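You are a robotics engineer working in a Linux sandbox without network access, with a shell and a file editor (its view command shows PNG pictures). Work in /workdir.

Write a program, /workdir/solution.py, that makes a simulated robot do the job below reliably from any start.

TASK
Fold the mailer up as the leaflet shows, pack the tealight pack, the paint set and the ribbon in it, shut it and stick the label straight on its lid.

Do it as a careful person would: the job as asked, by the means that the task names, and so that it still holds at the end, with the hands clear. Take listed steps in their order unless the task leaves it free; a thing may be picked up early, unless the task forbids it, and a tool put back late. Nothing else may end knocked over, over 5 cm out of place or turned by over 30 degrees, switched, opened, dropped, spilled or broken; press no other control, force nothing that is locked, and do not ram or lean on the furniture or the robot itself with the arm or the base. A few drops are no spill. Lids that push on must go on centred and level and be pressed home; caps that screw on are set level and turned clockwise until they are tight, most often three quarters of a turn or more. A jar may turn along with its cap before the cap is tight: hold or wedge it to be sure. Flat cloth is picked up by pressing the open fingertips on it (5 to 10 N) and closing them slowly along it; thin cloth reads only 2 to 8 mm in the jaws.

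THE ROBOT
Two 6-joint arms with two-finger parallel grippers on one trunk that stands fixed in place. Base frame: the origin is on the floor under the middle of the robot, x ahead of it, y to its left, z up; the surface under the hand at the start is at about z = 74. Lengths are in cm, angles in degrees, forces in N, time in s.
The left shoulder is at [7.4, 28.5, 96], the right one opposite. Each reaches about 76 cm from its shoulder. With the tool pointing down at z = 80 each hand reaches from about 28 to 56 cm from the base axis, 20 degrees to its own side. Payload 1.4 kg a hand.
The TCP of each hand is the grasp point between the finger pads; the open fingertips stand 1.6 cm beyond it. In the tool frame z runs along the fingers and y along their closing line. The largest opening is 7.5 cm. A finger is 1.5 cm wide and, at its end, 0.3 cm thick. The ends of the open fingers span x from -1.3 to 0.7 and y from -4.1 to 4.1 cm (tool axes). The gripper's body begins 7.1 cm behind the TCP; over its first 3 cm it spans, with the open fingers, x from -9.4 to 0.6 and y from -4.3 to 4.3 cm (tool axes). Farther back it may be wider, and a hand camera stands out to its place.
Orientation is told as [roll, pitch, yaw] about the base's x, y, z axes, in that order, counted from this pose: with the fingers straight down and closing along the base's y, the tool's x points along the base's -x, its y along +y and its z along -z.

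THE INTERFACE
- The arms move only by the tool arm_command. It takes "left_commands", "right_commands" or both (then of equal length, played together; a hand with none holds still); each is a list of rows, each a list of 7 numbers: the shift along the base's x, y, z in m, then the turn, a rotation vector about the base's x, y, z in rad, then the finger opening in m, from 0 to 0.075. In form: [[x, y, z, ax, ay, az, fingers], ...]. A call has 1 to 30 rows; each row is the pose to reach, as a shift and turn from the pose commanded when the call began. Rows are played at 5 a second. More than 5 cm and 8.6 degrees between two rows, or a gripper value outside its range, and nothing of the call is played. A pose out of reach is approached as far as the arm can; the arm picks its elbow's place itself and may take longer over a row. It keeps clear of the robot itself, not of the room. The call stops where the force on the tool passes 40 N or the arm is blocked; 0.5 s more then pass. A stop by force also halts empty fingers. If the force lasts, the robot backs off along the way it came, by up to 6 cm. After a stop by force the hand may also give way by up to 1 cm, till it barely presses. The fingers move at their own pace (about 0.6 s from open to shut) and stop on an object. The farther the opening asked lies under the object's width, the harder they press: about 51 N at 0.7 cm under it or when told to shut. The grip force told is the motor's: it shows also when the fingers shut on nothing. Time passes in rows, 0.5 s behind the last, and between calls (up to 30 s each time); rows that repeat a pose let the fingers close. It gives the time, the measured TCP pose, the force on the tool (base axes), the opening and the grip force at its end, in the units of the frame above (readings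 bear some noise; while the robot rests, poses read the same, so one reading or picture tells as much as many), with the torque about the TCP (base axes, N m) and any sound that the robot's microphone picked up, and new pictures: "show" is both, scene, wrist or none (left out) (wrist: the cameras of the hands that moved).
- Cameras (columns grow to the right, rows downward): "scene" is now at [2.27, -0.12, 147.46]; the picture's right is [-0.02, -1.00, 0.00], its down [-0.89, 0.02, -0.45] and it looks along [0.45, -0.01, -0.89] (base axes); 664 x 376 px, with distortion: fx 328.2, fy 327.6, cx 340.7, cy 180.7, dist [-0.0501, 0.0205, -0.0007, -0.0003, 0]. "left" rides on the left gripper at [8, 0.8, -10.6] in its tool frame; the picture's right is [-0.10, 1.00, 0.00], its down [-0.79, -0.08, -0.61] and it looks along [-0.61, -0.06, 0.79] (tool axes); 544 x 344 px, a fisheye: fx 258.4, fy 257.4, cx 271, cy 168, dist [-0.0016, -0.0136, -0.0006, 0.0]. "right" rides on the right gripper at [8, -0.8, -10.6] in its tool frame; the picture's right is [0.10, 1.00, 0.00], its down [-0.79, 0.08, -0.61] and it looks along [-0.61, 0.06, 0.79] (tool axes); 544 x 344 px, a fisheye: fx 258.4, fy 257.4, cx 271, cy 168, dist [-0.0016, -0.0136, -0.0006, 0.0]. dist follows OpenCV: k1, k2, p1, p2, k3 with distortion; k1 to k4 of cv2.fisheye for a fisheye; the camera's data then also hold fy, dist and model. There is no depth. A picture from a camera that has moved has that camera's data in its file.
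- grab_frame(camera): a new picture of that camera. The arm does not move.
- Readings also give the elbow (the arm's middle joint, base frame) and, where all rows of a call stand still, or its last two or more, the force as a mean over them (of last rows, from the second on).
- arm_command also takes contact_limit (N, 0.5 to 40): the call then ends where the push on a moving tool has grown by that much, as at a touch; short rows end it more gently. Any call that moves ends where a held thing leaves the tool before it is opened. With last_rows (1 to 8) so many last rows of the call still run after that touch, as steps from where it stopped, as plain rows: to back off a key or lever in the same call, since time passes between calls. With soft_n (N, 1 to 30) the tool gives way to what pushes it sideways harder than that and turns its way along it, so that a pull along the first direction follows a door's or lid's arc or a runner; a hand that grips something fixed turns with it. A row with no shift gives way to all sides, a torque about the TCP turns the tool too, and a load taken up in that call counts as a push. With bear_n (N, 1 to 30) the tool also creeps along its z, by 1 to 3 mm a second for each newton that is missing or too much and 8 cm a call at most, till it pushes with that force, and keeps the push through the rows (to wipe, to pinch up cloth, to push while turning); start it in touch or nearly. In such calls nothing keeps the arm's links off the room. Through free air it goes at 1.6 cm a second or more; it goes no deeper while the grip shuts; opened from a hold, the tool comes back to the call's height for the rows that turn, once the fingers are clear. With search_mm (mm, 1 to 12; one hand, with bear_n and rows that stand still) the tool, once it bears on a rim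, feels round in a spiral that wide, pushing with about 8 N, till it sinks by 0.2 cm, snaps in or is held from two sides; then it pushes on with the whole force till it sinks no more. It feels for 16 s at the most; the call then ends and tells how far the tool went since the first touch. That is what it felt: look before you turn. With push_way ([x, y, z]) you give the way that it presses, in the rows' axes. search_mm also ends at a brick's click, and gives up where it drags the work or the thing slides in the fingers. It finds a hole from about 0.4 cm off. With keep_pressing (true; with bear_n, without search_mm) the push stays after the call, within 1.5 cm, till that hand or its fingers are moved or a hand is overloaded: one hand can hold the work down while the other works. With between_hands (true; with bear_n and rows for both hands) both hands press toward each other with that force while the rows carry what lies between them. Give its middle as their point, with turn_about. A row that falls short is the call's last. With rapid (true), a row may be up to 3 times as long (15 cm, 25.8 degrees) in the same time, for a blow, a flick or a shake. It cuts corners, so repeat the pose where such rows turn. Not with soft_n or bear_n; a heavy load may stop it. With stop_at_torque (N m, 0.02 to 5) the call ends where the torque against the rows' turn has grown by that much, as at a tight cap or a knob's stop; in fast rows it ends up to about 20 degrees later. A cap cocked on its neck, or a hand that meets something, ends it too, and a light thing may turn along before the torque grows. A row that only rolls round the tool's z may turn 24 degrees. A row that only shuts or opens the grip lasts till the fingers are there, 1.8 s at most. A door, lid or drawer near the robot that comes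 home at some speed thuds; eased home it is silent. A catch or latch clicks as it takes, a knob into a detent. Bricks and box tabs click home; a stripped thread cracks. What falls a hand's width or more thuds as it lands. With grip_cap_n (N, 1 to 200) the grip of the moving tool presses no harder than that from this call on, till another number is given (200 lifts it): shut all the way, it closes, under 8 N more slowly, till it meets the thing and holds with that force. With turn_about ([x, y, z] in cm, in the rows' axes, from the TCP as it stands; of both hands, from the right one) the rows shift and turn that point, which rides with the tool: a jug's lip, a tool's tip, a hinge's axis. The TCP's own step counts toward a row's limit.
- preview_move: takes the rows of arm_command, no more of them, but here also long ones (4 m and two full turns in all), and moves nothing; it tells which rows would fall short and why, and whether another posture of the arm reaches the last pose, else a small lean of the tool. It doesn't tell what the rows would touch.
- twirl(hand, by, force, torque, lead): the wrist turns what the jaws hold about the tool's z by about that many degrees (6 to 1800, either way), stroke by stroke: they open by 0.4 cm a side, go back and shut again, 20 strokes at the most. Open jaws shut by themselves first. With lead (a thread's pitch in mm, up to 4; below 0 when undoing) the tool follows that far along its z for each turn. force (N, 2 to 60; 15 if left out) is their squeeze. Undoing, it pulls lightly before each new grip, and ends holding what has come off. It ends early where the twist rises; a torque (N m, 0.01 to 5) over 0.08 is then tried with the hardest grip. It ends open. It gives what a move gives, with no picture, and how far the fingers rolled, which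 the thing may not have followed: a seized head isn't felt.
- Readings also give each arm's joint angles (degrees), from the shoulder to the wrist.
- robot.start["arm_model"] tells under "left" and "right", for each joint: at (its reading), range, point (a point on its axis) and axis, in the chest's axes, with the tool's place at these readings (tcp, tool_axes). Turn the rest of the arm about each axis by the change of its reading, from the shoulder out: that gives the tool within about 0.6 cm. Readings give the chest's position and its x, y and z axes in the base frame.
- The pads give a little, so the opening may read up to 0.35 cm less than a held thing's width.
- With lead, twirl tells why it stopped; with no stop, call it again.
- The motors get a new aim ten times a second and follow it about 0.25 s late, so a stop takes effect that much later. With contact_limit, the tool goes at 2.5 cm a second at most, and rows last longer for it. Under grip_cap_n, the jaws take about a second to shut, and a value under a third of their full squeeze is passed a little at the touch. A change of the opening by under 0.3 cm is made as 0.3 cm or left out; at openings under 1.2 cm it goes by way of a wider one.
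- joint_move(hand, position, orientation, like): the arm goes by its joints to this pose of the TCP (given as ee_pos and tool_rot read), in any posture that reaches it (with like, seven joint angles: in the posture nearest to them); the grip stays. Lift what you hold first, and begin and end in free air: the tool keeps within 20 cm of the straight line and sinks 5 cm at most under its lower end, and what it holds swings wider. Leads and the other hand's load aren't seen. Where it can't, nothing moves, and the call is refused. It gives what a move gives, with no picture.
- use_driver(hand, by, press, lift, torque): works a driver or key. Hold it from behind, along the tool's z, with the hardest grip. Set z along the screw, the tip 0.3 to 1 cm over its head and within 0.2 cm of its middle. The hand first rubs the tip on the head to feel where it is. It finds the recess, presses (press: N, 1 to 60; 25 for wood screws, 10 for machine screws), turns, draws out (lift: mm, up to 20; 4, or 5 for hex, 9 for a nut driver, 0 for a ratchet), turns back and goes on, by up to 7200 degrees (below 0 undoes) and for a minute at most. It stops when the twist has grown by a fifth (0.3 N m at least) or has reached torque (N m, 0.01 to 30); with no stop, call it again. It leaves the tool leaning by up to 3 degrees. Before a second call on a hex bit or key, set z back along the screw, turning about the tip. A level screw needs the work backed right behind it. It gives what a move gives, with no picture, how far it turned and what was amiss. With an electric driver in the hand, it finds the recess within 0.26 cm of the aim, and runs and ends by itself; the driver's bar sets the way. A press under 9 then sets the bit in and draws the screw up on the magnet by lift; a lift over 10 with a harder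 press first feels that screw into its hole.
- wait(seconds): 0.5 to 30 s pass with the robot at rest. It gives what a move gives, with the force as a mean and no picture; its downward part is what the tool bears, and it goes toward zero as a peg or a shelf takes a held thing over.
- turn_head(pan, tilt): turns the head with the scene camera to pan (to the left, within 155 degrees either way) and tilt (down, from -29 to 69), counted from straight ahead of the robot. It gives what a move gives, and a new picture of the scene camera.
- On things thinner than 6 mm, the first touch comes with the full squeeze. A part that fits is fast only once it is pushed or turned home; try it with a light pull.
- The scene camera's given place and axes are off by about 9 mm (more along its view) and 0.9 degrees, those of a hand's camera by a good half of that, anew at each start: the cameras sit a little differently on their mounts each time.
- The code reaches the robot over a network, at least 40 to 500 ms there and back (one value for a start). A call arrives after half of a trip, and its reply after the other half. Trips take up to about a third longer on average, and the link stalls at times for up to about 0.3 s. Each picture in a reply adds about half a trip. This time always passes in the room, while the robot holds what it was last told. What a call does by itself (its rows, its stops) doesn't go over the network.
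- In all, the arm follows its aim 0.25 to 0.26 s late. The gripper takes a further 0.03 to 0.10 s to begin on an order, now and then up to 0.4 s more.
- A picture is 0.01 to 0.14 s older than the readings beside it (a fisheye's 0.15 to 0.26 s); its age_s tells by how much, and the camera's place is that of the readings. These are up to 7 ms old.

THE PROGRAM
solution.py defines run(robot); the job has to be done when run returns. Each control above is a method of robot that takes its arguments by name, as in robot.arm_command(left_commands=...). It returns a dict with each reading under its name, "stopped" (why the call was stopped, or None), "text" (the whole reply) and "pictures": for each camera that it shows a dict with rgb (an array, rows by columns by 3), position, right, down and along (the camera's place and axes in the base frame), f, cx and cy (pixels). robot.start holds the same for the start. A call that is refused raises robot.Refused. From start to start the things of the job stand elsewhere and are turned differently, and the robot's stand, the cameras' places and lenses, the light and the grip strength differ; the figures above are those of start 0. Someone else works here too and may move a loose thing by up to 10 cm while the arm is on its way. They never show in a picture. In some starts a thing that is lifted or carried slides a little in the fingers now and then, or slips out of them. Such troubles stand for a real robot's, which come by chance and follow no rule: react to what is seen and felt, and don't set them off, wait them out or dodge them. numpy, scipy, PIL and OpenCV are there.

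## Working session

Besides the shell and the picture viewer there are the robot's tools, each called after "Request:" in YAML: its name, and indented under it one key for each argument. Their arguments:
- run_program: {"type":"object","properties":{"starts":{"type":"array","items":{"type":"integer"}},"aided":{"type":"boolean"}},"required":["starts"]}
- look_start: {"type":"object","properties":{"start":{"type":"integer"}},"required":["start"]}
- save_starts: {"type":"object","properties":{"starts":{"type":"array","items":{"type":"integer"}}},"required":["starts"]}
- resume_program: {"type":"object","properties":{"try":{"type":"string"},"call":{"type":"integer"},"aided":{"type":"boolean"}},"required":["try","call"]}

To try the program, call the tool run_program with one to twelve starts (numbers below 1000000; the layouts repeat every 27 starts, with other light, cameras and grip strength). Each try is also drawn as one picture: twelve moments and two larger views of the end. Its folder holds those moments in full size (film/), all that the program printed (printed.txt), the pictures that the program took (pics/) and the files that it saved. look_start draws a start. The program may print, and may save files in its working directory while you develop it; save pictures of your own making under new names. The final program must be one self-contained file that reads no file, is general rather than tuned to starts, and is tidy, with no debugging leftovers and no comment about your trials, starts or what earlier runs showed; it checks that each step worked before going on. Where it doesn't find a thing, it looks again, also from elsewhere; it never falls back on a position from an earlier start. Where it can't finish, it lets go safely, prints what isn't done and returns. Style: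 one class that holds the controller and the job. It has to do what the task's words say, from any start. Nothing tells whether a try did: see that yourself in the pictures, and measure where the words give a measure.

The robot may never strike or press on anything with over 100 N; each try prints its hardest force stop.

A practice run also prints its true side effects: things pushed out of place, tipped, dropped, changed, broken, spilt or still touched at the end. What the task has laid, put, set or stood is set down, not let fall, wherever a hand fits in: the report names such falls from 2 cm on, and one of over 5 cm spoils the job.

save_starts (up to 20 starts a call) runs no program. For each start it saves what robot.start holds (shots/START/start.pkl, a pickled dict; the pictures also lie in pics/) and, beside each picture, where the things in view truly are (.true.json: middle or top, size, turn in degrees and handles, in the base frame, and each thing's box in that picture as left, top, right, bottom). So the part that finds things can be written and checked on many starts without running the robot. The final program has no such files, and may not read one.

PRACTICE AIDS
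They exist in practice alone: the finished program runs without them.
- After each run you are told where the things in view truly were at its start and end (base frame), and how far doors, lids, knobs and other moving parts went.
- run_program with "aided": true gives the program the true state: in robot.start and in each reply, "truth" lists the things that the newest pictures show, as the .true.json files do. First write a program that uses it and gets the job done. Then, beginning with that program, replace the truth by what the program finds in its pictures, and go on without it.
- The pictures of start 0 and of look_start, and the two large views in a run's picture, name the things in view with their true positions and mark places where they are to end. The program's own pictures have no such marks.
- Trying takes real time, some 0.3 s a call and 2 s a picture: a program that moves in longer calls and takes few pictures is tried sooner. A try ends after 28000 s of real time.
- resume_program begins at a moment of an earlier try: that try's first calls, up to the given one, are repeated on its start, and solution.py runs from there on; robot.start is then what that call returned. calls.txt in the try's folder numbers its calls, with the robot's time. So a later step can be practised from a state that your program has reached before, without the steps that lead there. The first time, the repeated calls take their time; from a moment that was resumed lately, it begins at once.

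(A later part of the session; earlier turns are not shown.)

```bash
cd /workdir; sed -n 1,620p job.py
```

```text
"""Folds a roll-end mailer from its flat blank, packs three things in it, shuts it and labels its lid.

Lengths are in cm, angles in degrees and forces in N. The mailer's frame has its origin on the table under the middle
of the base panel, u toward the lid and v to the left. A waypoint is a dict with the fingertips' place (tip), the
tool's axes (rot), the opening (grip) and the force and torque that the soft arm is to exert there (push).
"""
import re
from contextlib import suppress
from functools import partial
from types import SimpleNamespace

import cv2
import numpy as np
from scipy.ndimage import map_coordinates
from scipy.optimize import least_squares, minimize
from scipy.spatial.transform import Rotation

HANDS = ("left", "right")
SIDE = {"left": 1, "right": -1}
OTHER = {"left": "right", "right": "left"}
UP = np.array([0.0, 0.0, 1.0])
TABLE = 74.0

JOINTS = [0, 1, 3, 4, 5, 6]
DOWN = np.diag([-1.0, 1.0, -1.0])
TIP = np.array([0.0, 0.0, 1.6])
WRIST = np.array([4.4, 0.0, 16.63])
CAMERA = np.array([8.0, 0.0, -12.2])
UPPER_ARM, FOREARM = 26.4, np.hypot(6, 24.5)
TIP_CORNERS = np.array([[0.67, 3.95, 1.6], [0.67, -3.95, 1.6]])
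FRICTION = np.array([0.17, 0.68, 0.45, 0.3, 0.35, 0.33])
STIFFNESS = np.array([80.0, 80.0, 80.0, 10.0, 10.0, 10.0])

CARD = 0.29
LID_TOP = 6.6
# Panels of the flat blank: parent, the way from the crease to the free edge, corners (the first lies on the crease).
PANELS = {
    "base": (None, None, [(-5.62, -9.82), (5.62, -9.82), (5.62, 9.82), (-5.62, 9.82)]),
    "front": ("base", (-1, 0), [(-5.62, -9.45), (-11.85, -9.45), (-11.85, 9.45), (-5.62, 9.45)]),
    "back": ("base", (1, 0), [(5.62, -9.45), (11.93, -9.45), (11.93, 9.45), (5.62, 9.45)]),
    "lid": ("back", (1, 0), [(11.93, -8.62), (22.95, -8.62), (22.95, 8.62), (11.93, 8.62)]),
    "tuck": ("lid", (1, 0), [(22.95, -8.2), (27, -8.2), (28.1, -7.6), (28.55, -6.4), (28.55, 6.4), (28.1, 7.6),
                             (27, 8.2), (22.95, 8.2)])}
SIDE_PANELS = {
    "front_ear": ("front", [(-5.9, 9.45), (-5.9, 14.6), (-10.3, 14.6), (-11.6, 12.2), (-11.6, 9.45)]),
    "back_ear": ("back", [(5.9, 9.45), (5.9, 14.6), (10.3, 14.6), (11.7, 12.2), (11.7, 9.45)]),
    "wing": ("lid", [(12.2, 8.62), (13.2, 10.8), (15, 12.7), (17.5, 13.8), (20.5, 13.8), (22.6, 8.62)]),
    "outer": ("base", [(-5.65, 9.82), (-5.65, 16.14), (5.65, 16.14), (5.65, 9.82)]),
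    "top": ("{}_outer", [(-5.5, 16.14), (-5.3, 16.83), (5.3, 16.83), (5.5, 16.14)]),
    "inner": ("{}_top", [(-5.3, 16.83), (-5.1, 22.9), (5.1, 22.9), (5.3, 16.83)])}
PANELS.update({f"{hand}_{name}": (parent.format(hand), (0, side), [(u, side * v) for u, v in corners])
               for hand, side in SIDE.items() for name, (parent, corners) in SIDE_PANELS.items()})
RIMS = {name: np.vstack([np.linspace(a, b, int(np.hypot(*np.subtract(b, a)) / 0.6) + 1, endpoint=False)
                         for a, b in zip(corners, np.roll(corners, -1, 0))])
        for name, (_, _, corners) in PANELS.items()}
FLAT = np.vstack(list(RIMS.values()))
# Points of the table that have to be free for the blank, to fold its right and left side, and to pack and shut it.
ROOM_BLANK = FLAT[FLAT[:, 0] > -4]
ROOM_RIGHT = np.vstack([ROOM_BLANK, [(u, -24) for u in range(3, 22, 3)], [(-3.5, 24)]])
ROOM_TRAY = np.array([(u, v) for u in (-3, 0, 3, 6) for v in (-11, 11)])
ROOM_LEFT = np.vstack([ROOM_TRAY, [(u, v) for u in range(-3, 21, 3) for v in (14, 21, 28, 28 if u > 3 else 34.5)]])

# Each thing's size, how well a picture has to match it (anywhere, and where it is expected), and the height that it
# lies at; for those to pack, their place across the mailer and the tool's outward lean there.
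SIZES = {"tealight pack": (8.2, 4.2, 2.0), "paint set": (8.8, 3.2, 2.0), "ribbon": (5.2, 5.2, 1.8),
         "label": (6.6, 9.0, 0.0)}
LEAST_MATCH = {"tealight pack": (0.65, 0.48), "paint set": (0.45, 0.4), "ribbon": (0.45, 0.4), "label": (0.55, 0.5)}
BOARD, FEEDER = 0.9, 7.5
PLACES = {"tealight pack": (5.2, 8), "paint set": (-5.3, -8), "ribbon": (-0.3, 0)}


def sin(angle):
    return np.sin(np.radians(angle))


def cos(angle):
    return np.cos(np.radians(angle))


def acos(value):
    return np.degrees(np.arccos(np.clip(value, -1, 1)))


def atan(y, x):
    return np.degrees(np.arctan2(y, x))


def turn(vector):
    """Rotation matrix of a rotation vector."""
    return cv2.Rodrigues(np.radians(np.asarray(vector, float)))[0]


def turn_of(matrix):
    """Rotation vector of a rotation matrix."""
    return Rotation.from_matrix(matrix).as_rotvec(degrees=True)


def rpy(roll, pitch, yaw):
    return turn([0, 0, yaw]) @ turn([0, pitch, 0]) @ turn([roll, 0, 0]) @ DOWN


def facing(z, x):
    """Tool axes with the fingers along z and the camera toward x."""
    x = x - z * (z @ x)
    x = x / np.linalg.norm(x)
    return np.array([x, np.cross(z, x), z]).T


def lean(hand, yaw, out, back):
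    """Tool axes with the camera turned outward by yaw and the wrist leaning out and back toward the robot."""
    return turn([-SIDE[hand] * out, -back, 0]) @ turn([0, 0, -SIDE[hand] * yaw]) @ DOWN


def sideways(hand, out, back):
    """Tool axes of a hand that reaches in from its side, with the jaws closing along u tilted up by back."""
    return turn([0, -back, 0]) @ lean(hand, 90, out, 0)


def label_grip(dip):
    """Tool axes of the left hand that has the label's near left corner between its fingers, dipping forward."""
    return turn([0, dip, 0]) @ turn([0, 0, -35]) @ facing(np.array([1.0, 0, 0]), np.array([0, -1.0, 0]))


def waypoint(tip, rot, grip=0.0, push=(0, 0, 0), **more):
    return dict(tip=np.asarray(tip, float), rot=rot, grip=grip, push=push, **more)


def beside(goal, shift, **more):
    return {**goal, "tip": goal["tip"] + shift, "push": (0, 0, 0), **more}


def backed(goal, distance, **more):
    return beside(goal, -distance * goal["rot"][:, 2], **more)


def rolled(goal, angle, v):
    """The waypoint of a hand that tips the mailer over the line on the table at v."""
    spin = turn([-np.sign(v) * angle, 0, 0])
    return {**goal, "tip": spin @ (goal["tip"] - [0, v, 0]) + [0, v, 0], "rot": spin @ goal["rot"]}


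class Job:
    def __init__(self, robot):
        self.robot = robot
        self.reply = robot.start
        self.arms = {hand: self.make_arm(hand) for hand in HANDS}
        self.scene_error = np.zeros(6)
        self.edge = self.nearest = self.box = self.place = self.filled = self.taken_from = self.slip = None
        self.angles, self.to_pack = {}, list(PLACES)
        self.clicks = 0

    # ---------------------------------------------------------------- kinematics

    def make_arm(self, hand):
        side = SIDE[hand]
        arm = SimpleNamespace(
            hand=hand, limits=np.array(self.robot.start["arm_model"][hand]["range"])[JOINTS],
            points=np.array([[6, 0, 91.9], [8, 0, 96], [8, 0, 122.4], [2, 0, 146.9], [2, 0, 154.29], [2, 0, 154.29]])
            + [0, 30 * side, 0], axes=np.array([[0, 0, -side], *[[0, 1, 0]] * 3, [-side, 0, 0], [0, 1, 0]], float),
            error=np.zeros(21), lag=np.array([-FRICTION, FRICTION]), way=np.zeros(6),
            grip=min(self.width(hand), 7.5), push=np.zeros(6), held_box=None, sent=self.read_pose(hand), stopped=False)
        arm.q = self.solve(arm, *arm.sent)[0]
        return arm

    @staticmethod
    def fk(arm, q):
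        """TCP, tool axes, joint points and joint axes as the motors read them."""
        rot, shift, points, axes = np.eye(3), np.zeros(3), [], []
        for point, axis, angle in zip(arm.points, arm.axes, q):
            points.append(rot @ point + shift)
            axes.append(rot @ axis)
            rot = rot @ turn(axis * angle)
            shift = points[-1] - rot @ point
        rot = rot @ turn([90 * SIDE[arm.hand], 0, 0])
        return points[-1] + rot @ WRIST, rot, np.array(points), np.array(axes)

    @staticmethod
    def solve(arm, tcp, rot):
        """Joint readings for a pose of the TCP, and the reach that is left."""
        side, wrist = SIDE[arm.hand], tcp - rot @ WRIST - [6, 30 * SIDE[arm.hand], 96]
        swing = atan(wrist[1], wrist[0])
        rot = turn([0, 0, -swing]) @ rot
        pitch, bend = atan(rot[0, 2], rot[2, 2]) % 360, acos(-side * rot[1, 2])
        out, up = np.hypot(*wrist[:2]) - 2 - 7.39 * sin(pitch), wrist[2] - 7.39 * cos(pitch)
        elbow = max(acos((out ** 2 + up ** 2 - UPPER_ARM ** 2 - FOREARM ** 2) / (2 * UPPER_ARM * FOREARM)), 5)
        shoulder = atan(out, up) - atan(FOREARM * sin(elbow), UPPER_ARM + FOREARM * cos(elbow))
        elbow += atan(6, 24.5)
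        x = turn([side * bend, 0, 0]) @ turn([0, -pitch, 0]) @ rot[:, 0]
        return (np.array([-side * swing, shoulder, elbow, pitch - shoulder - elbow, bend, atan(-x[2], x[0])]),
                UPPER_ARM + FOREARM - np.hypot(out, up))

    def true_pose(self, arm, q, error=None):
        """Where the fingertips truly are at these joint readings."""
        error = arm.error if error is None else error
        tcp, rot = self.fk(arm, q + error[:6])[:2]
        mount = turn(error[9:12])
        rot = mount @ rot
        return arm.points[0] + mount @ (tcp - arm.points[0]) + error[6:9] + rot @ (TIP + error[18:21]), rot

    def ik(self, arm, tip, rot):
        """Joint readings that truly put the fingertips at this pose, and about how far it is within reach."""
        error = arm.error
        mount = turn(error[9:12])
        tcp = arm.points[0] + mount.T @ (tip - rot @ (TIP + error[18:21]) - error[6:9] - arm.points[0])
        q, slack = self.solve(arm, tcp, mount.T @ rot)
        q -= error[:6]
        return q, min(slack, np.minimum(q - arm.limits[:, 0], arm.limits[:, 1] - q).min() / 4)

    def margin(self, hand, *goals):
        return min(self.ik(self.arms[hand], goal["tip"], goal["rot"])[1] for goal in goals)

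    def read_pose(self, hand):
        return np.array(self.reply[hand + "_ee_pos"]), rpy(*self.reply[hand + "_tool_rot"])

    def read_joints(self, hand):
        return self.solve(self.arms[hand], *self.read_pose(hand))[0]

    def width(self, hand):
        return self.reply[hand + "_grip_width"]

    def where(self, hand):
        return self.true_pose(self.arms[hand], self.read_joints(hand))[0]

    def aim(self, hand):
        arm = self.arms[hand]
        return waypoint(*self.true_pose(arm, arm.q), arm.grip)

    # ---------------------------------------------------------------- motion

    def command_for(self, arm):
        """The row to command so that the soft joints come to arm.q and push with arm.push."""
        at, rot, points, axes = self.fk(arm, arm.q)
        torque = np.cross(axes, (at + rot @ TIP - points) / 100) @ arm.push[:3] + axes @ arm.push[3:] / 100
        q = arm.q + arm.lag[0] + (arm.lag[1] - arm.lag[0]) * (arm.way + 1) / 2 + np.degrees(torque / STIFFNESS)
        return *self.fk(arm, np.clip(q, arm.limits[:, 0] + 0.5, arm.limits[:, 1] - 0.5))[:2], arm.grip

    def leg(self, arm, goal, step):
        """The rows that a waypoint needs, and the joint readings along a straight or (if free) a swung way to it."""
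        tip, rot = self.true_pose(arm, arm.q)
        shift, spin = goal.get("tip", tip) - tip, turn_of(goal.get("rot", rot) @ rot.T)
        pace, first = goal.get("step", step), arm.q

        def straight(part):
            q, margin = self.ik(arm, tip + part * shift, turn(part * spin) @ rot)
            if margin < -2.5:
                raise RuntimeError(f"the {arm.hand} hand can't reach {np.round(tip + part * shift)}")
            return np.clip(q, arm.limits[:, 0] + 1, arm.limits[:, 1] - 1)

        last = straight(1)
        rows = max(goal.get("rows", 1), np.linalg.norm(shift) / pace, np.linalg.norm(spin) / min(6.0, 4 * pace),
                   abs(last - first).max() / 7)
        return rows, (lambda part: first + part * (last - first)) if goal.get("free") else straight

    def move(self, step=2.5, rest=1, frame=None, **paths):
        """Moves one or both hands through waypoints, in the base frame or in the one that frame gives for a hand."""
        options = {key: paths.pop(key) for key in list(paths) if key not in HANDS}
        paths = {hand: path if isinstance(path, list) else [path] for hand, path in paths.items()}
        rows, before = {hand: [] for hand in paths}, {hand: dict(vars(self.arms[hand])) for hand in paths}
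        try:
            for index in range(max(map(len, paths.values()))):
                goals = {hand: path[index] if index < len(path) else {} for hand, path in paths.items()}
                self.add_rows(rows, {hand: self.placed(goal, frame(hand)) if frame else goal
                                     for hand, goal in goals.items()}, step)
        except RuntimeError:
            for hand, state in before.items():
                vars(self.arms[hand]).update(state)
            raise
        self.play({hand: poses + poses[-1:] * rest for hand, poses in rows.items()}, **options)

    def add_rows(self, rows, goals, step):
        legs, count = {}, 1
        for hand, goal in goals.items():
            arm = self.arms[hand]
            needed, joints = self.leg(arm, goal, step)
            extra = np.r_[goal.get("push", arm.push), 0, 0, 0][:6] - arm.push
            legs[hand] = joints, arm.push, extra, arm.grip, goal.get("grip", arm.grip) - arm.grip
            count = max(count, needed, np.linalg.norm(extra[:3]) / 2.5)
        count = int(np.ceil(count - 0.01))
        for part in np.arange(1, count + 1) / count:
            for hand, (joints, push, extra, grip, wider) in legs.items():
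                arm, q = self.arms[hand], joints(part)
                arm.way = np.clip(arm.way + (q - arm.q) / 0.1, -1, 1)
                arm.q, arm.push, arm.grip = q, push + part * extra, grip + part * wider
                rows[hand].append(self.command_for(arm))

    def commands(self, rows, margin=0.0):
        """The first rows as arm_command takes them, or nearer to the robot by a margin."""
        def row(origin, axes, tcp, rot, grip):
            return [*((tcp - origin - [margin, 0, margin / 2]) / 100), *np.radians(turn_of(rot @ axes.T)),
                    np.clip(grip, 0, 7.5) / 100]

        return {hand + "_commands": [row(*self.arms[hand].sent, *pose) for pose in poses[:30]]
                for hand, poses in rows.items()}

    def within_reach(self, rows):
        """Shifts those of the first rows that would come too near the robot's body or the other arm."""
        for _ in range(10):
            rows = self.in_short_steps(rows)
            text = self.robot.preview_move(**self.commands(rows, 0.6))["text"]
            faults = re.findall(r"(left|right) hand would fall short: row ([\d, ]+)(.*)", text)
            if not faults:
                return rows
            for hand, numbers, reason in faults:
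                for index in map(int, numbers.split(",")):
                    tcp, rot, grip = rows[hand][index - 1]
                    way = np.array([2, 0, 1] if "body" in reason else [0, SIDE[hand], 0] if "other arm" in reason
                                   else [40, 20 * SIDE[hand], 90] - tcp)
< truncated lines 308-335 >
...elf.arms[hand].sent = poses[:done][-1][:2]
            if stop or short and (float(short[2]) > 0.6 or float(short[3]) > 8):
                stops += "left the tool" not in (stop or "")
                for hand, arm in self.arms.items():
                    arm.sent, arm.stopped = self.read_pose(hand), True
                    rows.setdefault(hand, [self.command_for(arm)] * len(poses))
                row = re.search(r"row (\d+)", stop or "")
                if not row or stops > 1 or stops and max(map(self.strain, HANDS)) > 8:
                    self.halt()
                    raise RuntimeError(f"a move was cut short: {stop or 'out of reach'}")
                done = max(int(row[1]) - 1, 0)
            rows = {hand: poses[done:] for hand, poses in rows.items()}

    def strain(self, hand):
        """How much harder the hand pushes than it is meant to."""
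        return np.linalg.norm(self.reply[hand + "_wrist_force"]) - np.linalg.norm(self.arms[hand].push[:3])

    def in_short_steps(self, rows):
        """Puts further rows between those that lie farther apart than a row can go."""
        last, short = {hand: self.arms[hand].sent for hand in rows}, {hand: [] for hand in rows}
        for poses in zip(*rows.values()):
            steps = [(tcp - last[hand][0], turn_of(rot @ last[hand][1].T)) for hand, (tcp, rot, _) in zip(rows, poses)]
            count = 1 + int(max(max(np.linalg.norm(shift) / 4.8, np.linalg.norm(spin) / 8.2) for shift, spin in steps))
            for hand, (shift, spin), pose in zip(rows, steps, poses):
                short[hand] += [(last[hand][0] + shift * part, turn(spin * part) @ last[hand][1], pose[2])
                                for part in np.arange(1, count + 1) / count]
                last[hand] = pose
        return short

    def settle(self, hand):
        """Learns how far each joint trails and takes out what is left of the miss, unless the hand is held back."""
        arm, usual = self.arms[hand], np.array([-FRICTION, FRICTION])
        lag, strain = arm.lag.copy(), self.strain(hand)
        for _ in range(3):
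            if np.linalg.norm(self.where(hand) - self.aim(hand)["tip"]) < 0.1:
                return
            for joint, miss in enumerate(arm.q - self.read_joints(hand)):
                if abs(arm.way[joint]) == 1 and abs(miss) < 1.5:
                    arm.lag[int(arm.way[joint] > 0), joint] += miss
                if abs(miss) > 0.06:
                    arm.way[joint] = np.sign(miss)
            arm.lag = np.clip(arm.lag, usual - 1, usual + 1)
            self.play({hand: [self.command_for(arm)] * 2})
            if self.strain(hand) > strain + 5:
                arm.lag = lag
                return self.play({hand: [self.command_for(arm)] * 2})

    def send_to(self, hand, tcp, rot):
        """Commands a pose outright, not as a shift from the last one."""
        angles = Rotation.from_matrix(rot @ DOWN).as_euler("xyz", degrees=True)
        self.reply = self.robot.joint_move(hand=hand, position=list(tcp), orientation=list(angles),
                                           like=self.reply[hand + "_joint angles"])
        self.arms[hand].sent, self.arms[hand].stopped = (tcp, rot), False

    def take_aside(self, goals, frame=None):
        """Takes hands into free air and there renews their commands, if a stop has left these in doubt."""
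        self.move(step=4, frame=frame, **goals)
        for hand in goals:
            if self.arms[hand].stopped:
                with suppress(self.robot.Refused):
                    self.send_to(hand, *self.arms[hand].sent)

    def park(self, *hands):
        """Takes hands well aside and opens them, unless one has the label."""
        self.take_aside({hand: waypoint([30, 42 * SIDE[hand], 96], DOWN, 7.5 * (self.slip is None), free=True)
                         for hand in hands})

    # ---------------------------------------------------------------- the mailer's frame

    @staticmethod
    def at(points, box):
        """Base-frame place of points in the frame that stands on the table at box (x, y, yaw)."""
        return np.asarray(points, float) @ turn([0, 0, box[2]]).T + [box[0], box[1], TABLE]

    def local(self, points):
        return (np.asarray(points, float) - [*self.box[:2], TABLE]) @ turn([0, 0, self.box[2]])

    def placed(self, goal, box):
        spin, goal = turn([0, 0, box[2]]), dict(goal)
        if "tip" in goal:
            goal["tip"], goal["rot"] = self.at(goal["tip"], box), spin @ goal["rot"]
        if "push" in goal:
            goal["push"] = (np.reshape(goal["push"], (-1, 3)) @ spin.T).ravel()
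        return goal

    def box_for(self, hand):
        """The mailer's place; a hand that holds it keeps the one that it took hold in or has carried it to."""
        held = self.arms[hand].held_box
        return self.box if held is None else held

    def work(self, hand=None, path=None, **more):
        """Moves through waypoints in the mailer's frame."""
        self.move(frame=self.box_for, **({hand: path} if hand else {}), **more)

    def drive(self, hand, goal, tolerance=0.5):
        """Goes to a waypoint against a crease, the harder the farther it falls short; gives what is still missing."""
        self.work(hand, goal)
        arm = self.arms[hand]
        way = arm.push[:3] / np.linalg.norm(arm.push[:3])
        for left in range(4, -1, -1):
            miss = (self.aim(hand)["tip"] - self.where(hand)) @ way
            if miss < tolerance or not left:
                return miss
            self.move(**{hand: dict(push=arm.push[:3] + way * min(1.3 * miss, 2.5))})

    @staticmethod
    def folded(name, points, angles):
        """Mailer-frame place of points of a panel, given as in the flat blank with their height over its middle."""
        points = np.asarray(points, float)
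        while name != "base":
            parent, (du, dv), corners = PANELS[name]
            if angles.get(name):
                crease = np.r_[corners[0], 0]
                points = (points - crease) @ turn(np.array([dv, -du, 0]) * angles[name]).T + crease
            name = parent
        return points + [0, 0, CARD / 2]

    def poke(self, name, u, v, angles, rot, gap, force=0.0, grip=0.0, finger=0, **more):
        """The waypoint where the fingertips, or one of them, push the outside of a panel folded to these angles."""
        point, ahead = self.folded(name, [(u, v, -gap), (u, v, 1 - gap)], angles)
        return waypoint(point + finger * rot[:, 1] * grip / 2, rot, grip, force * (ahead - point), **more)

    # ---------------------------------------------------------------- cameras

    @staticmethod
    def project(camera, points):
        x, y, z = np.moveaxis((np.asarray(points, float) - camera.position) @ camera.axes, -1, 0)
        k = camera.dist
        if camera.fisheye:
            radius = np.hypot(x, y) + 1e-12
            angle = np.minimum(np.arctan2(radius, z), 1.6)
            t = angle * angle
            scale = angle * (1 + t * (k[0] + t * (k[1] + t * (k[2] + t * k[3])))) / radius
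            a, b = x * scale, y * scale
        else:
            a, b = x / np.maximum(z, 1e-3), y / np.maximum(z, 1e-3)
            t = np.minimum(a * a + b * b, 2.5)
            scale = 1 + t * (k[0] + t * (k[1] + t * k[4]))
            a, b = (a * scale + 2 * k[2] * a * b + k[3] * (t + 2 * a * a),
                    b * scale + k[2] * (t + 2 * b * b) + 2 * k[3] * a * b)
        return np.stack([a, b], -1) * camera.focal + camera.centre

    @staticmethod
    def shifted(camera, error):
        return SimpleNamespace(**{**vars(camera), "position": camera.position + error[:3],
                                  "axes": turn(error[3:]) @ camera.axes})

    def hand_camera(self, arm, camera, error):
        tip, rot = self.true_pose(arm, camera.q, error)
        return tip + rot @ (camera.mount[0] + error[12:15]), rot @ turn(error[15:18]) @ camera.mount[1]

    def look(self, name="scene"):
        """A new picture of that camera with the place where the camera truly is."""
        shot = self.robot.grab_frame(camera=name)["pictures"][name]
        axes = Rotation.from_matrix(np.array([shot["right"], shot["down"], shot["along"]]).T).as_matrix()
        camera = SimpleNamespace(
            rgb=shot["rgb"], position=np.array(shot["position"]), axes=axes, dist=shot["dist"],
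            fisheye=shot["model"] == "fisheye", focal=np.array([shot["f"], shot["fy"]]),
            centre=np.array([shot["cx"], shot["cy"]]))
        if name == "scene":
            return self.shifted(camera, self.scene_error)
        arm = self.arms[name]
        camera.q = self.read_joints(name)
        tcp, rot = self.fk(arm, camera.q)[:2]
        camera.mount = rot.T @ (camera.position - tcp) - TIP, rot.T @ axes
        camera.position, camera.axes = self.hand_camera(arm, camera, arm.error)
        return camera

    @staticmethod
    def sample(image, pixels):
        return map_coordinates(np.asarray(image, np.float32), [pixels[..., 1], pixels[..., 0]], order=1)

    @staticmethod
    def channels(camera):
        return np.moveaxis(cv2.GaussianBlur(camera.rgb.astype(np.float32), (0, 0), 0.7) + 4, -1, 0)

    def card_colours(self, camera):
        """Masks of the pink card and the wood, and a picture that is bright on the card."""
        red, green, blue = self.channels(camera)
        tint, lit = np.log(red * blue / green ** 2), red + green + blue > 150
        return (np.float32(lit & (tint > 0.18) & (tint < 0.9)), np.float32(lit & (tint < 0.05) & (red > 1.2 * blue)),
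                red + blue - 2 * green)

    def paleness(self, camera):
        """How much less warm than the table's wood each pixel is, whatever the colour of the light."""
        red, _, blue = self.channels(camera)
        warmth = np.log(red / blue)
        return np.percentile(warmth[self.card_colours(camera)[1] > 0], 70) - warmth

    def free_mask(self, camera):
        """The pixels that show the bare table or the card."""
        red, green, blue = self.channels(camera)
        return (self.paleness(camera) < 0.26) | (red * blue > 1.08 * green ** 2) & (red > 1.15 * green)

    # ---------------------------------------------------------------- seeing the mailer

    def rims(self, angles, eye):
        """Points round each panel, on the face that is seen from eye, in the mailer's frame."""
        rims = []
        for name, rim in RIMS.items():
            points = self.folded(name, np.vstack([[*rim[0], 1], np.c_[rim, np.zeros(len(rim))]]), angles)
            normal = points[0] - points[1]
            rims.append(points[1:] + normal * np.sign((eye - points[1]) @ normal) * CARD / 2)
        return np.vstack(rims)

    @staticmethod
    def per_panel(points):
        return np.split(points, np.cumsum([len(rim) for rim in RIMS.values()])[:-1])

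    def silhouette(self, pixels, shape):
        mask = np.zeros(shape[:2], np.float32)
        for polygon in self.per_panel(np.round(np.clip(pixels, -2000, 2000) * 8).astype(np.int32)):
            cv2.fillPoly(mask, [polygon], 1, shift=3)
        return mask

    def outline(self, pixels, shape):
        """Which of the rims' pixels lie on the mailer's outline, and the way out of it at each."""
        mask = self.silhouette(pixels, shape)
        across = np.vstack([np.roll(rim, -1, 0) - np.roll(rim, 1, 0) for rim in self.per_panel(pixels)])
        across = across[:, ::-1] * [1, -1] / (np.linalg.norm(across, axis=1)[:, None] + 1e-9)
        outward = self.sample(mask, pixels - 3 * across) - self.sample(mask, pixels + 3 * across)
        index = np.nonzero((abs(outward) > 0.9) & (pixels > 5).all(1) & (pixels < np.array(shape[1::-1]) - 5).all(1))[0]
        return index, across[index] * np.sign(outward[index])[:, None]

    def fit_outline(self, camera, draw, guesses, spread):
        """Fits the numbers x for which draw(x), the rims' pixels, follow the card's edges in the picture."""
        pink, wood, bright = self.card_colours(camera)
        index, across = self.outline(draw(np.zeros(len(spread))), pink.shape)
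        score = pink - wood

        def overlap(x):
            pixels = draw(x)[index]
            return sum(gap / abs(gap) * self.sample(score, pixels - gap * across).sum() for gap in (-7, -3, 3, 7))

        x = max(guesses, key=overlap)
        for span in (12, 8, 5, 3, 3):
            pixels = draw(x)
            index, across = self.outline(pixels, pink.shape)
            lines = pixels[index, None] + np.arange(-span - 3, span + 3.01, 0.25)[:, None] * across[:, None]
            profile = self.sample(bright, lines)
            drop = (profile[:, :-6] - profile[:, 6:])[:, 9:-9]
            edge, each = drop.argmax(1) + 12, np.arange(len(lines))
            good = ((self.sample(pink, lines[each, edge - 10]) > 0.9) & (drop.max(1) > 8)
                    & (self.sample(wood, lines[each, edge + 12]) > 0.5))
            if good.sum() < 20:
                return None
            seen = lines[each, edge][good]

            def misses(more):
                return np.r_[((draw(x + more)[index[good]] - seen) * across[good]).sum(1), (x + more) / spread]

            fit = least_squares(misses, np.zeros(len(x)), loss="soft_l1", f_scale=0.5, ftol=1e-3)
            x = fit.x = x + fit.x
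        fit.matched = (abs(fit.fun[:good.sum()]) < 1.2).sum()
        fit.wrong = ((self.sample(wood, pixels[index] - 4 * across) > 0.9)
                     | (self.sample(pink, pixels[index] + 4 * across) > 0.9)).sum()
        return fit

    def fit_mailer(self, camera, loose, reach):
        """Fits the mailer's place, within reach of where it was, and the angles of the loose creases."""
        eye = self.local(camera.position)
        rims = self.rims(self.angles, eye)

        def angles(x):
            return {**self.angles, **{name: self.angles.get(name, 0) + more for name, more in zip(loose, x[3:])}}

        def draw(x):
            return self.project(camera, self.at(self.rims(angles(x), eye) if x[3:].any() else rims, self.box + x[:3]))

        shifts = np.arange(-reach, reach + 0.1, 1.0)
        fit = self.fit_outline(camera, draw, [np.r_[x, y, yaw, np.zeros(len(loose))] for x in shifts for y in shifts
                                              for yaw in np.arange(-reach, reach + 0.1, 2) * 3],
                               np.r_[5, 5, 15, [6] * len(loose)])
        if fit:
            fit.box, fit.angles = self.box + fit.x[:3], angles(fit.x)
        return fit

    def locate(self, *loose):
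        """Looks where the mailer is now and how far the loose creases are bent; gives how far it had moved."""
        for reach in (2, 12):
            fit = self.fit_mailer(self.look(), loose, reach)
            if fit and fit.matched > max(20, 2 * fit.wrong):
                self.box, self.angles = fit.box, fit.angles
                return np.linalg.norm(fit.x[:3] / [1, 1, 4])
        raise RuntimeError("the mailer doesn't look as it should")
```

```bash
cd /workdir; sed -n 306,337p job.py; echo ......; sed -n 620,900p job.py
```

```text
                    way = np.array([2, 0, 1] if "body" in reason else [0, SIDE[hand], 0] if "other arm" in reason
                                   else [40, 20 * SIDE[hand], 90] - tcp)
                    rows[hand][index - 1] = tcp + 0.6 * way / np.linalg.norm(way), rot, grip
        self.halt()
        raise RuntimeError("a move is out of reach")

    def clear_of_trunk(self, hand, goals):
        arm = self.arms[hand]
        poses = [self.command_for(SimpleNamespace(**{
            **vars(arm), "q": self.ik(arm, goal["tip"], goal["rot"])[0], "push": goal["push"], "grip": goal["grip"]}))
            for goal in goals]
        return "body" not in self.robot.preview_move(**self.commands({hand: poses}, 0.6))["text"]

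    def halt(self):
        """Takes the plan back to where the arms have got to."""
        for hand, arm in self.arms.items():
            arm.q, arm.push = self.read_joints(hand), np.zeros(6)

    def play(self, rows, **options):
        """Sends rows to the robot; goes on after a slight shortfall, and once after a stop that leaves no force."""
        stops = 0
        while len(next(iter(rows.values()))):
            rows = self.within_reach(rows)
            self.reply = self.robot.arm_command(**self.commands(rows), **options)
            text, stop = self.reply["text"], self.reply["stopped"]
            self.clicks += sum(heard.count("click") for heard in re.findall("heard:.*", text))
            short = re.search(r"row (\d+).*short by ([\d.]+) cm and ([\d.]+) degrees", text)
            done = int(short[1]) if short else 30
            for hand, poses in rows.items():
                self.arms[hand].sent = poses[:done][-1][:2]
            if stop or short and (float(short[2]) > 0.6 or float(short[3]) > 8):
                stops += "left the tool" not in (stop or "")
......

    def relocate(self, creases):
        """Finds the mailer again when it isn't known how far these creases are bent."""
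        camera = self.look()
        if self.angles.get("front", 0) > 60 and self.angles.get("right_inner", 0) < 85:
            self.angles["front"] = 60
        for name in [*creases, *creases[:-1]]:
            known, fits = self.angles, []
            for angle in (known.get(name, 0), -10, 15, 40, 65, 90):
                self.angles = {**known, name: angle}
                fits.append(self.fit_mailer(camera, [name], 4))
            best = max(filter(None, fits), key=lambda fit: fit.matched - 2 * fit.wrong, default=None)
            self.box, self.angles = (best.box, best.angles) if best else (self.box, known)

    def cut_edges(self, camera):
        """A picture that is bright on the pale, upturned edges of the card."""
        red, green, _ = self.channels(camera)
        thin = cv2.morphologyEx(np.log(green / red), cv2.MORPH_TOPHAT, np.ones((5, 5)))
        on_card = cv2.morphologyEx(self.card_colours(camera)[0], cv2.MORPH_CLOSE, np.ones((5, 5)))
        return cv2.GaussianBlur(thin * on_card, (0, 0), 0.8)

    def is_bent(self, name):
        """Tells whether an ear or a wing stands at a right angle: by its outline or, over the card, by its cut edge."""
        camera, index = self.look(), list(RIMS).index(name)
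        (pink, wood, _), edges = self.card_colours(camera), self.cut_edges(camera)

        def evidence(angle):
            points = self.rims({**self.angles, name: angle}, self.local(camera.position))
            pixels = self.project(camera, self.at(points, self.box))
            if "front" not in name:
                return (self.silhouette(pixels, pink.shape) * (pink - wood)).sum() / 1000
            upper = (abs(RIMS[name][:, 1]) > 10.4) & (self.per_panel(points)[index][:, 2] > 4)
            return self.sample(edges, self.per_panel(pixels)[index][upper]).mean()

        return max(map(evidence, range(-40, 66, 7))) < max(map(evidence, range(79, 111, 7))) + 0.008

    def lid_angle(self):
        """How far the lid is down, as the left hand's camera sees it from the side; 90 when it is shut."""
        self.stand_by("left")
        self.locate()
        camera = self.look("left")
        red, green, blue = self.channels(camera)
        card = np.where((red * blue > 1.12 * green ** 2) & (red > 1.15 * green), 1, -1.0 * (red + green + blue > 150))

        def evidence(lid):
            rims = self.rims({**self.angles, "lid": lid, "tuck": 79 if lid < 65 else 105}, self.local(camera.position))
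            return (self.silhouette(self.project(camera, self.at(rims, self.box)), card.shape) * card).sum()

        self.angles["lid"] = max(range(-15, 91, 5), key=lambda lid: evidence(lid) + 120 * (lid == 90))
        return self.angles["lid"]

    def plan_view(self, camera, image, height, size=0.5):
        """The image as seen from above on a level at this height over the table, and each cell's x and y."""
        x, y = np.meshgrid(np.arange(-10, 110, size), np.arange(-75, 75, size), indexing="ij")
        return self.sample(image, self.project(camera, np.stack([x, y, np.full_like(x, TABLE + height)], -1))), x, y

    def table_edge(self, camera):
        """How far ahead the table's lit top begins."""
        plan, x, y = self.plan_view(camera, self.channels(camera)[0], 0)
        rise = np.gradient(np.median(plan[:, abs(y[0]) < 25], axis=1))
        return x[np.argmax(rise * (x[:, 0] > 12) * (x[:, 0] < self.box[0])), 0]

    def find_blank(self, camera):
        plan, x, y = self.plan_view(camera, self.card_colours(camera)[0], CARD)
        best = 0.75, None
        for yaw in range(-180, 180, 3):
            shape = self.silhouette((FLAT @ turn([0, 0, yaw])[:2, :2].T * 2 + 64)[:, ::-1], (129, 129))
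            _, score, _, (column, row) = cv2.minMaxLoc(cv2.matchTemplate(plan, shape, cv2.TM_CCOEFF_NORMED))
            if score > best[0]:
                best = score, np.array([x[row + 64, 0], y[0, column + 64], yaw])
        return best[1]

    # ---------------------------------------------------------------- seeing the other things

    def thing_mask(self, camera, name, white=0.85):
        """The pixels in that thing's colour; of the tealight pack, only the orange parts stand out."""
        red, green, blue = self.channels(camera)
        if name == "tealight pack":
            return np.uint8((blue < 0.55 * green) & (red > 1.15 * green) & (red < 1.9 * green))
        light = np.median(green[self.card_colours(camera)[1] > 0])
        mask = np.uint8({"paint set": (green > 1.1 * red) & (green > 1.04 * blue) & (green > 25),
                         "ribbon": (red > 1.75 * green) & (red > 50),
                         "label": (self.paleness(camera) > 0.34) & (green > 0.85 * red) & (green > white * light)
                         }[name])
        mask = cv2.morphologyEx(mask, cv2.MORPH_CLOSE, np.ones((3, 3)))
        for contour in cv2.findContours(mask, cv2.RETR_EXTERNAL, cv2.CHAIN_APPROX_NONE)[0]:
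            cv2.fillPoly(mask, [cv2.convexHull(contour) if name == "ribbon" else contour], 1)
        return mask

    @staticmethod
    def corners(name, margin=0.0):
        """That thing's lower and upper ring of corners about its middle."""
        ring = np.array([[1, 1], [-1, 1], [-1, -1], [1, -1]])
        if name == "ribbon":
            ring = np.array([[cos(angle), sin(angle)] for angle in range(0, 360, 15)])
        return np.array([np.c_[ring, np.full(len(ring), z)] for z in (-1, 1)]) * (np.array(SIZES[name]) / 2 + margin)

    def fit_thing(self, camera, name, mask, centre, rot, ways, guesses=()):
        """Shifts and turns a thing by amounts of the given ways till it covers the mask; a full match scores 1."""
        axes = facing((centre - camera.position) / np.linalg.norm(centre - camera.position), rot @ [0.6, 0.7, 0.1])
        depth, cells = (centre - camera.position) @ axes[:, 2], np.moveaxis(np.mgrid[-100:100, -100:100], 0, -1) / 10
        seen = self.sample(mask, self.project(camera, centre + cells[..., ::-1] @ axes[:, :2].T))
        rings = np.array([self.corners(name), self.corners(name, 0.7)])

        def pose(amounts):
            return centre + amounts @ ways[:, :3], turn(amounts @ ways[:, 3:]) @ rot

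        def mismatch(amounts):
            middle, spin = pose(amounts)
            points = (rings @ spin.T + middle - camera.position) @ axes
            thing, around = np.int32((points[..., :2] / points[..., 2:] * depth * 10 + 100) * 16)
            drawn = np.zeros(seen.shape, np.float32)
            cv2.fillConvexPoly(drawn, cv2.convexHull(np.vstack(around)), -1, shift=4)
            cv2.fillConvexPoly(drawn, cv2.convexHull(np.vstack(thing)), 1, shift=4)
            if name == "tealight pack":
                cv2.fillConvexPoly(drawn, thing[1], -1, shift=4)
            return 1e-3 * amounts @ amounts - (drawn * seen).sum() / max((drawn > 0).sum(), 1)

        amounts = min([np.zeros(len(ways)), *guesses], key=mismatch)
        for size in (1, 0.4):
            simplex = amounts + np.vstack([np.zeros(len(ways)), np.eye(len(ways)) * size])
            fit = minimize(mismatch, amounts, method="Nelder-Mead", options=dict(initial_simplex=simplex, xatol=0.03))
            amounts = fit.x
        return SimpleNamespace(centre=pose(amounts)[0], rot=pose(amounts)[1], score=-fit.fun)

    def fit_tealight_top(self, camera, height):
        """Patches of the tealight pack's size that are paler or darker than all round them; a full match scores 1."""
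        red, _, blue = self.channels(camera)
        size, fits = np.array(SIZES["tealight pack"]), []
        plan, x, y = self.plan_view(camera, np.log(blue ** 3 / red ** 2), height + size[2] / 2, 0.2)
        plan = cv2.GaussianBlur(cv2.morphologyEx(plan, cv2.MORPH_CLOSE, np.ones((3, 3))), (0, 0), 1)
        for level in np.arange(2.4, 5.6, 0.025):
            for contour in cv2.findContours(np.uint8(plan > level), cv2.RETR_LIST, cv2.CHAIN_APPROX_SIMPLE)[0]:
                if 500 < cv2.contourArea(contour) < 1100:
                    (column, row), sides, angle = cv2.minAreaRect(contour)
                    scale = (np.sort(sides)[::-1] + 1) / 5 / size[:2]
                    hull, area = (cv2.contourArea(part) / np.prod(sides) for part in (cv2.convexHull(contour), contour))
                    fits.append(SimpleNamespace(
                        centre=np.array([x[0, 0] + row / 5, y[0, 0] + column / 5, TABLE + height]),
                        rot=turn([0, 0, 90 * (sides[0] > sides[1]) - angle]),
                        score=np.minimum(scale, 1 / scale).prod() * hull * area ** 0.5))
        return fits

    def plausible(self, camera, name, fit):
        """The tealight pack has a pale, printed top or an orange bottom; a label off the lid has a dark feeder."""
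        red, green, blue = self.channels(camera)
        grid = np.mgrid[-3:3.1:0.25, -1.5:1.6:0.25, 1:2].reshape(3, -1).T * [1, 1, SIZES[name][2] / 2]
        top, behind = (self.project(camera, points + fit.centre) for points in (grid @ fit.rot.T, grid / 2 + [6, 0, 0]))
        dark, light = np.percentile(self.sample(green, top), [3, 70])
        if name == "tealight pack":
            return (np.median(self.sample(blue / red, top)) > 0.74 and dark < 0.88 * light
                    or self.sample(self.thing_mask(camera, name) * (red > 1.33 * green), top).mean() > 0.95)
        return (name != "label" or self.in_tray(fit.centre)
                or self.sample((green < 0.65 * light) & (blue > 0.85 * red) & (green > 12), behind).mean() > 0.6)

    def find_thing(self, camera, name, level, near=None):
        """The best match for a thing that lies flat about this high, or None; near a given spot, a poorer one does."""
        def possible(centre):
            return (18 < centre[0] < 82 and -68 < centre[1] < (68 if name == "label" else 25)
                    and self.in_tray(centre) == (level == LID_TOP))

        def good(fit):
            expected = near is not None and np.linalg.norm(fit.centre[:2] - near[:2]) < 3
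            return fit.score > LEAST_MATCH[name][int(expected)]

        mask, height = self.thing_mask(camera, name), level + SIZES[name][2] / 2
        plan, x, y = self.plan_view(camera, mask, height)
        _, _, blobs, middles = cv2.connectedComponentsWithStats(np.uint8(plan > 0.3))
        ways = np.diag([1.5, 1.5, 0, 0, 0, 40])[[0, 1, 5]]
        steps, yaws = np.arange(-3, 3.1, 0.5), [0] if name == "ribbon" else np.arange(-90, 90, 18) / 40
        guesses = [np.array([a, b, yaw]) for a in steps for b in steps for yaw in yaws]
        fits = self.fit_tealight_top(camera, height) if name == "tealight pack" else []
        for area, (column, row) in zip(blobs[1:, 4] / 4, middles[1:]):
            centre = np.array([x[0, 0] + row / 2, y[0, 0] + column / 2, TABLE + height])
            if 2 < area < 90 and possible(centre):
                fits.append(self.fit_thing(camera, name, mask, centre, np.eye(3), ways, guesses))
        found = next((fit for fit in sorted(fits, key=lambda fit: -fit.score)
                      if good(fit) and possible(fit.centre) and self.plausible(camera, name, fit)), None)
        if not found:
            return None
        around = self.project(camera, self.corners(name, 1)[0] @ found.rot.T + found.centre + UP)
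        if level == BOARD and self.sample(self.free_mask(camera), around).mean() > 0.7:
            return self.find_thing(camera, name, 0, near)
        found.yaw = (atan(found.rot[1, 0], found.rot[0, 0]) + 90) % 180 - 90
        return found

    def radial(self, hand, point, **more):
        """The waypoint at this point with the tool leaning toward that hand's shoulder as little as reach allows."""
        away = point - self.arms[hand].points[0]
        goals = [waypoint(point, rpy(0, -back, atan(away[1], away[0])), **more) for back in range(5, 61, 5)]
        return next((goal for goal in goals if self.margin(hand, goal) > 1), None)

    def seek(self, hand, name, level, neighbours=()):
        """Gets a hand's camera right over a thing: where the scene camera sees it or its neighbours, else all round."""
        self.park(hand)
        scene = self.look()
        spots = [found.centre[:2] for found in (self.find_thing(scene, each, level) for each in (name, *neighbours))
                 if found]
        spots += list(np.array([(45, 26), (62, 28), (60, 48), (42, 50), (34, 36), (52, 38)]) * [1, SIDE[hand]])
        for spot in spots:
            for _ in range(3):
                away = spot - self.arms[hand].points[0, :2]
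                goal = self.radial(hand, np.r_[spot - 6 * away / np.linalg.norm(away), TABLE + level + 10], grip=7.5,
                                   free=True)
                if not goal:
                    break
                self.move(step=3.5, rest=2, **{hand: goal})
                found = self.find_thing(self.look(hand), name, level, spot)
                if not found:
                    break
                if np.linalg.norm(found.centre[:2] - spot) < 3:
                    return found
                spot = found.centre[:2]
        raise RuntimeError(f"the {name} was not found")

    def in_tray(self, point):
        return (abs(self.local(point)[:2]) < [6.5, 10]).all()

    def choose_place(self, needs, best, swivel=0, shoulder=6, suits=lambda spot: True):
        """The place for the mailer nearest to the best one for the arms where the points in needs are clear.

        It keeps back from the table's edge. From y = shoulder on to the left, it has to stand farther out and turned
        to the right by swivel for each cm. Of the nearly as good places, it is the first that suits.
        """
        best = np.r_[max(best[0], self.nearest), best[1:]]
        self.park(*HANDS)
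        self.locate()
        camera = self.look()
        rims = self.project(camera, self.at(self.rims(self.angles, 100 * UP), self.box))
        free, x, y = self.plan_view(camera, self.free_mask(camera) + self.silhouette(rims, camera.rgb.shape), 0)
        free = cv2.morphologyEx(np.uint8((free > 0.5) | (x < self.edge + 1.5)), cv2.MORPH_CLOSE, np.ones((3, 3)))
        patches = cv2.connectedComponents(free, connectivity=4)[1]
        free = np.uint8(patches == patches[0, 0])
        room = (cv2.distanceTransform(free, cv2.DIST_L2, 5) - cv2.distanceTransform(1 - free, cv2.DIST_L2, 5)) / 2

        def pose(ahead, left):
            return np.array([ahead, left, best[2]]) + max(left - shoulder, 0) * np.array([0.35, 0, -swivel])

        def cost(spot):
            points = self.at(np.c_[needs, np.zeros(len(needs))], pose(*spot))
            lack = 1.5 - self.sample(room, (points[:, 1::-1] - [y[0, 0], x[0, 0]]) * 2)
            crowding = sum(lack[part].max(initial=0) for part in (needs[:, 0] > 23, needs[:, 0] <= 23))
            overhang = max(0, self.edge + 1.5 - points[:, 0].min())
            return 8 * crowding + 2.5 * overhang + np.linalg.norm((spot - best[:2]) * [2, 1])

        spots = [pose(*spot) for spot in sorted(np.mgrid[38:43.1:0.5, -12:16.1:0.5].reshape(2, -1).T, key=cost)[:80:4]]
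        return next(filter(suits, spots), spots[0])

    # ---------------------------------------------------------------- calibration

    def camera_from_blank(self, camera):
        """Where the camera is if the flat blank lies at self.box, with the weight of that estimate, or None."""
        rims, shifts = self.at(self.rims({}, 100 * UP), self.box), np.arange(-4.2, 4.3, 0.6)
        fit = self.fit_outline(camera, lambda error: self.project(self.shifted(camera, error), rims),
                               [np.array([x, y, 0, 0, 0, yaw]) for x in shifts for y in shifts for yaw in (-4, 0, 4)],
                               np.full(6, 20))
        if not fit or fit.matched < max(55, 3 * fit.wrong):
            return None
        spread = 2.0 * np.linalg.inv(fit.jac.T @ fit.jac) + np.diag([0.06] * 3 + [0.15] * 3) ** 2
        return self.shifted(camera, fit.x), np.linalg.cholesky(np.linalg.inv(spread)).T

    def find_fingertips(self, cameras):
        """Pixels of the open fingers' tips, which stand dark in every picture of a hand's camera."""
        image = cv2.GaussianBlur(np.median([c.rgb.max(2) for c in cameras], 0).astype(np.float32), (0, 0), 0.6)
        mounted = SimpleNamespace(**{**vars(cameras[0]), "position": cameras[0].mount[0] + TIP,
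                                     "axes": cameras[0].mount[1]})
        found = []
        for left, top in self.project(mounted, TIP_CORNERS).astype(int) - 45:
            window = image[top:top + 120, left:left + 90]
            labels = cv2.connectedComponents((window < np.percentile(window[-20:], 5) + 45).astype(np.uint8))[1]
            rows, columns = np.nonzero(labels == np.bincount(labels[-1])[1:].argmax() + 1)
            point = np.array([columns[rows <= rows.min() + 1].mean(), rows.min()])
            line = point + np.arange(-4, 4.01, 0.1)[:, None] * [0, 1]
            profile = self.sample(window, line)
            point = line[np.argmax(profile < (profile[:10].mean() + profile[-10:].mean()) / 2)]
            line = point + [0, 1.5] + np.arange(-5, 5.01, 0.25)[:, None] * [1, 0]
            profile = self.sample(window, line)
            weight = np.clip(min(profile[0], profile[-1]) - profile - 10, 1e-6, None)
            found.append([left + weight @ line[:, 0] / weight.sum(), top + point[1]])
        return mounted, np.array(found)
```

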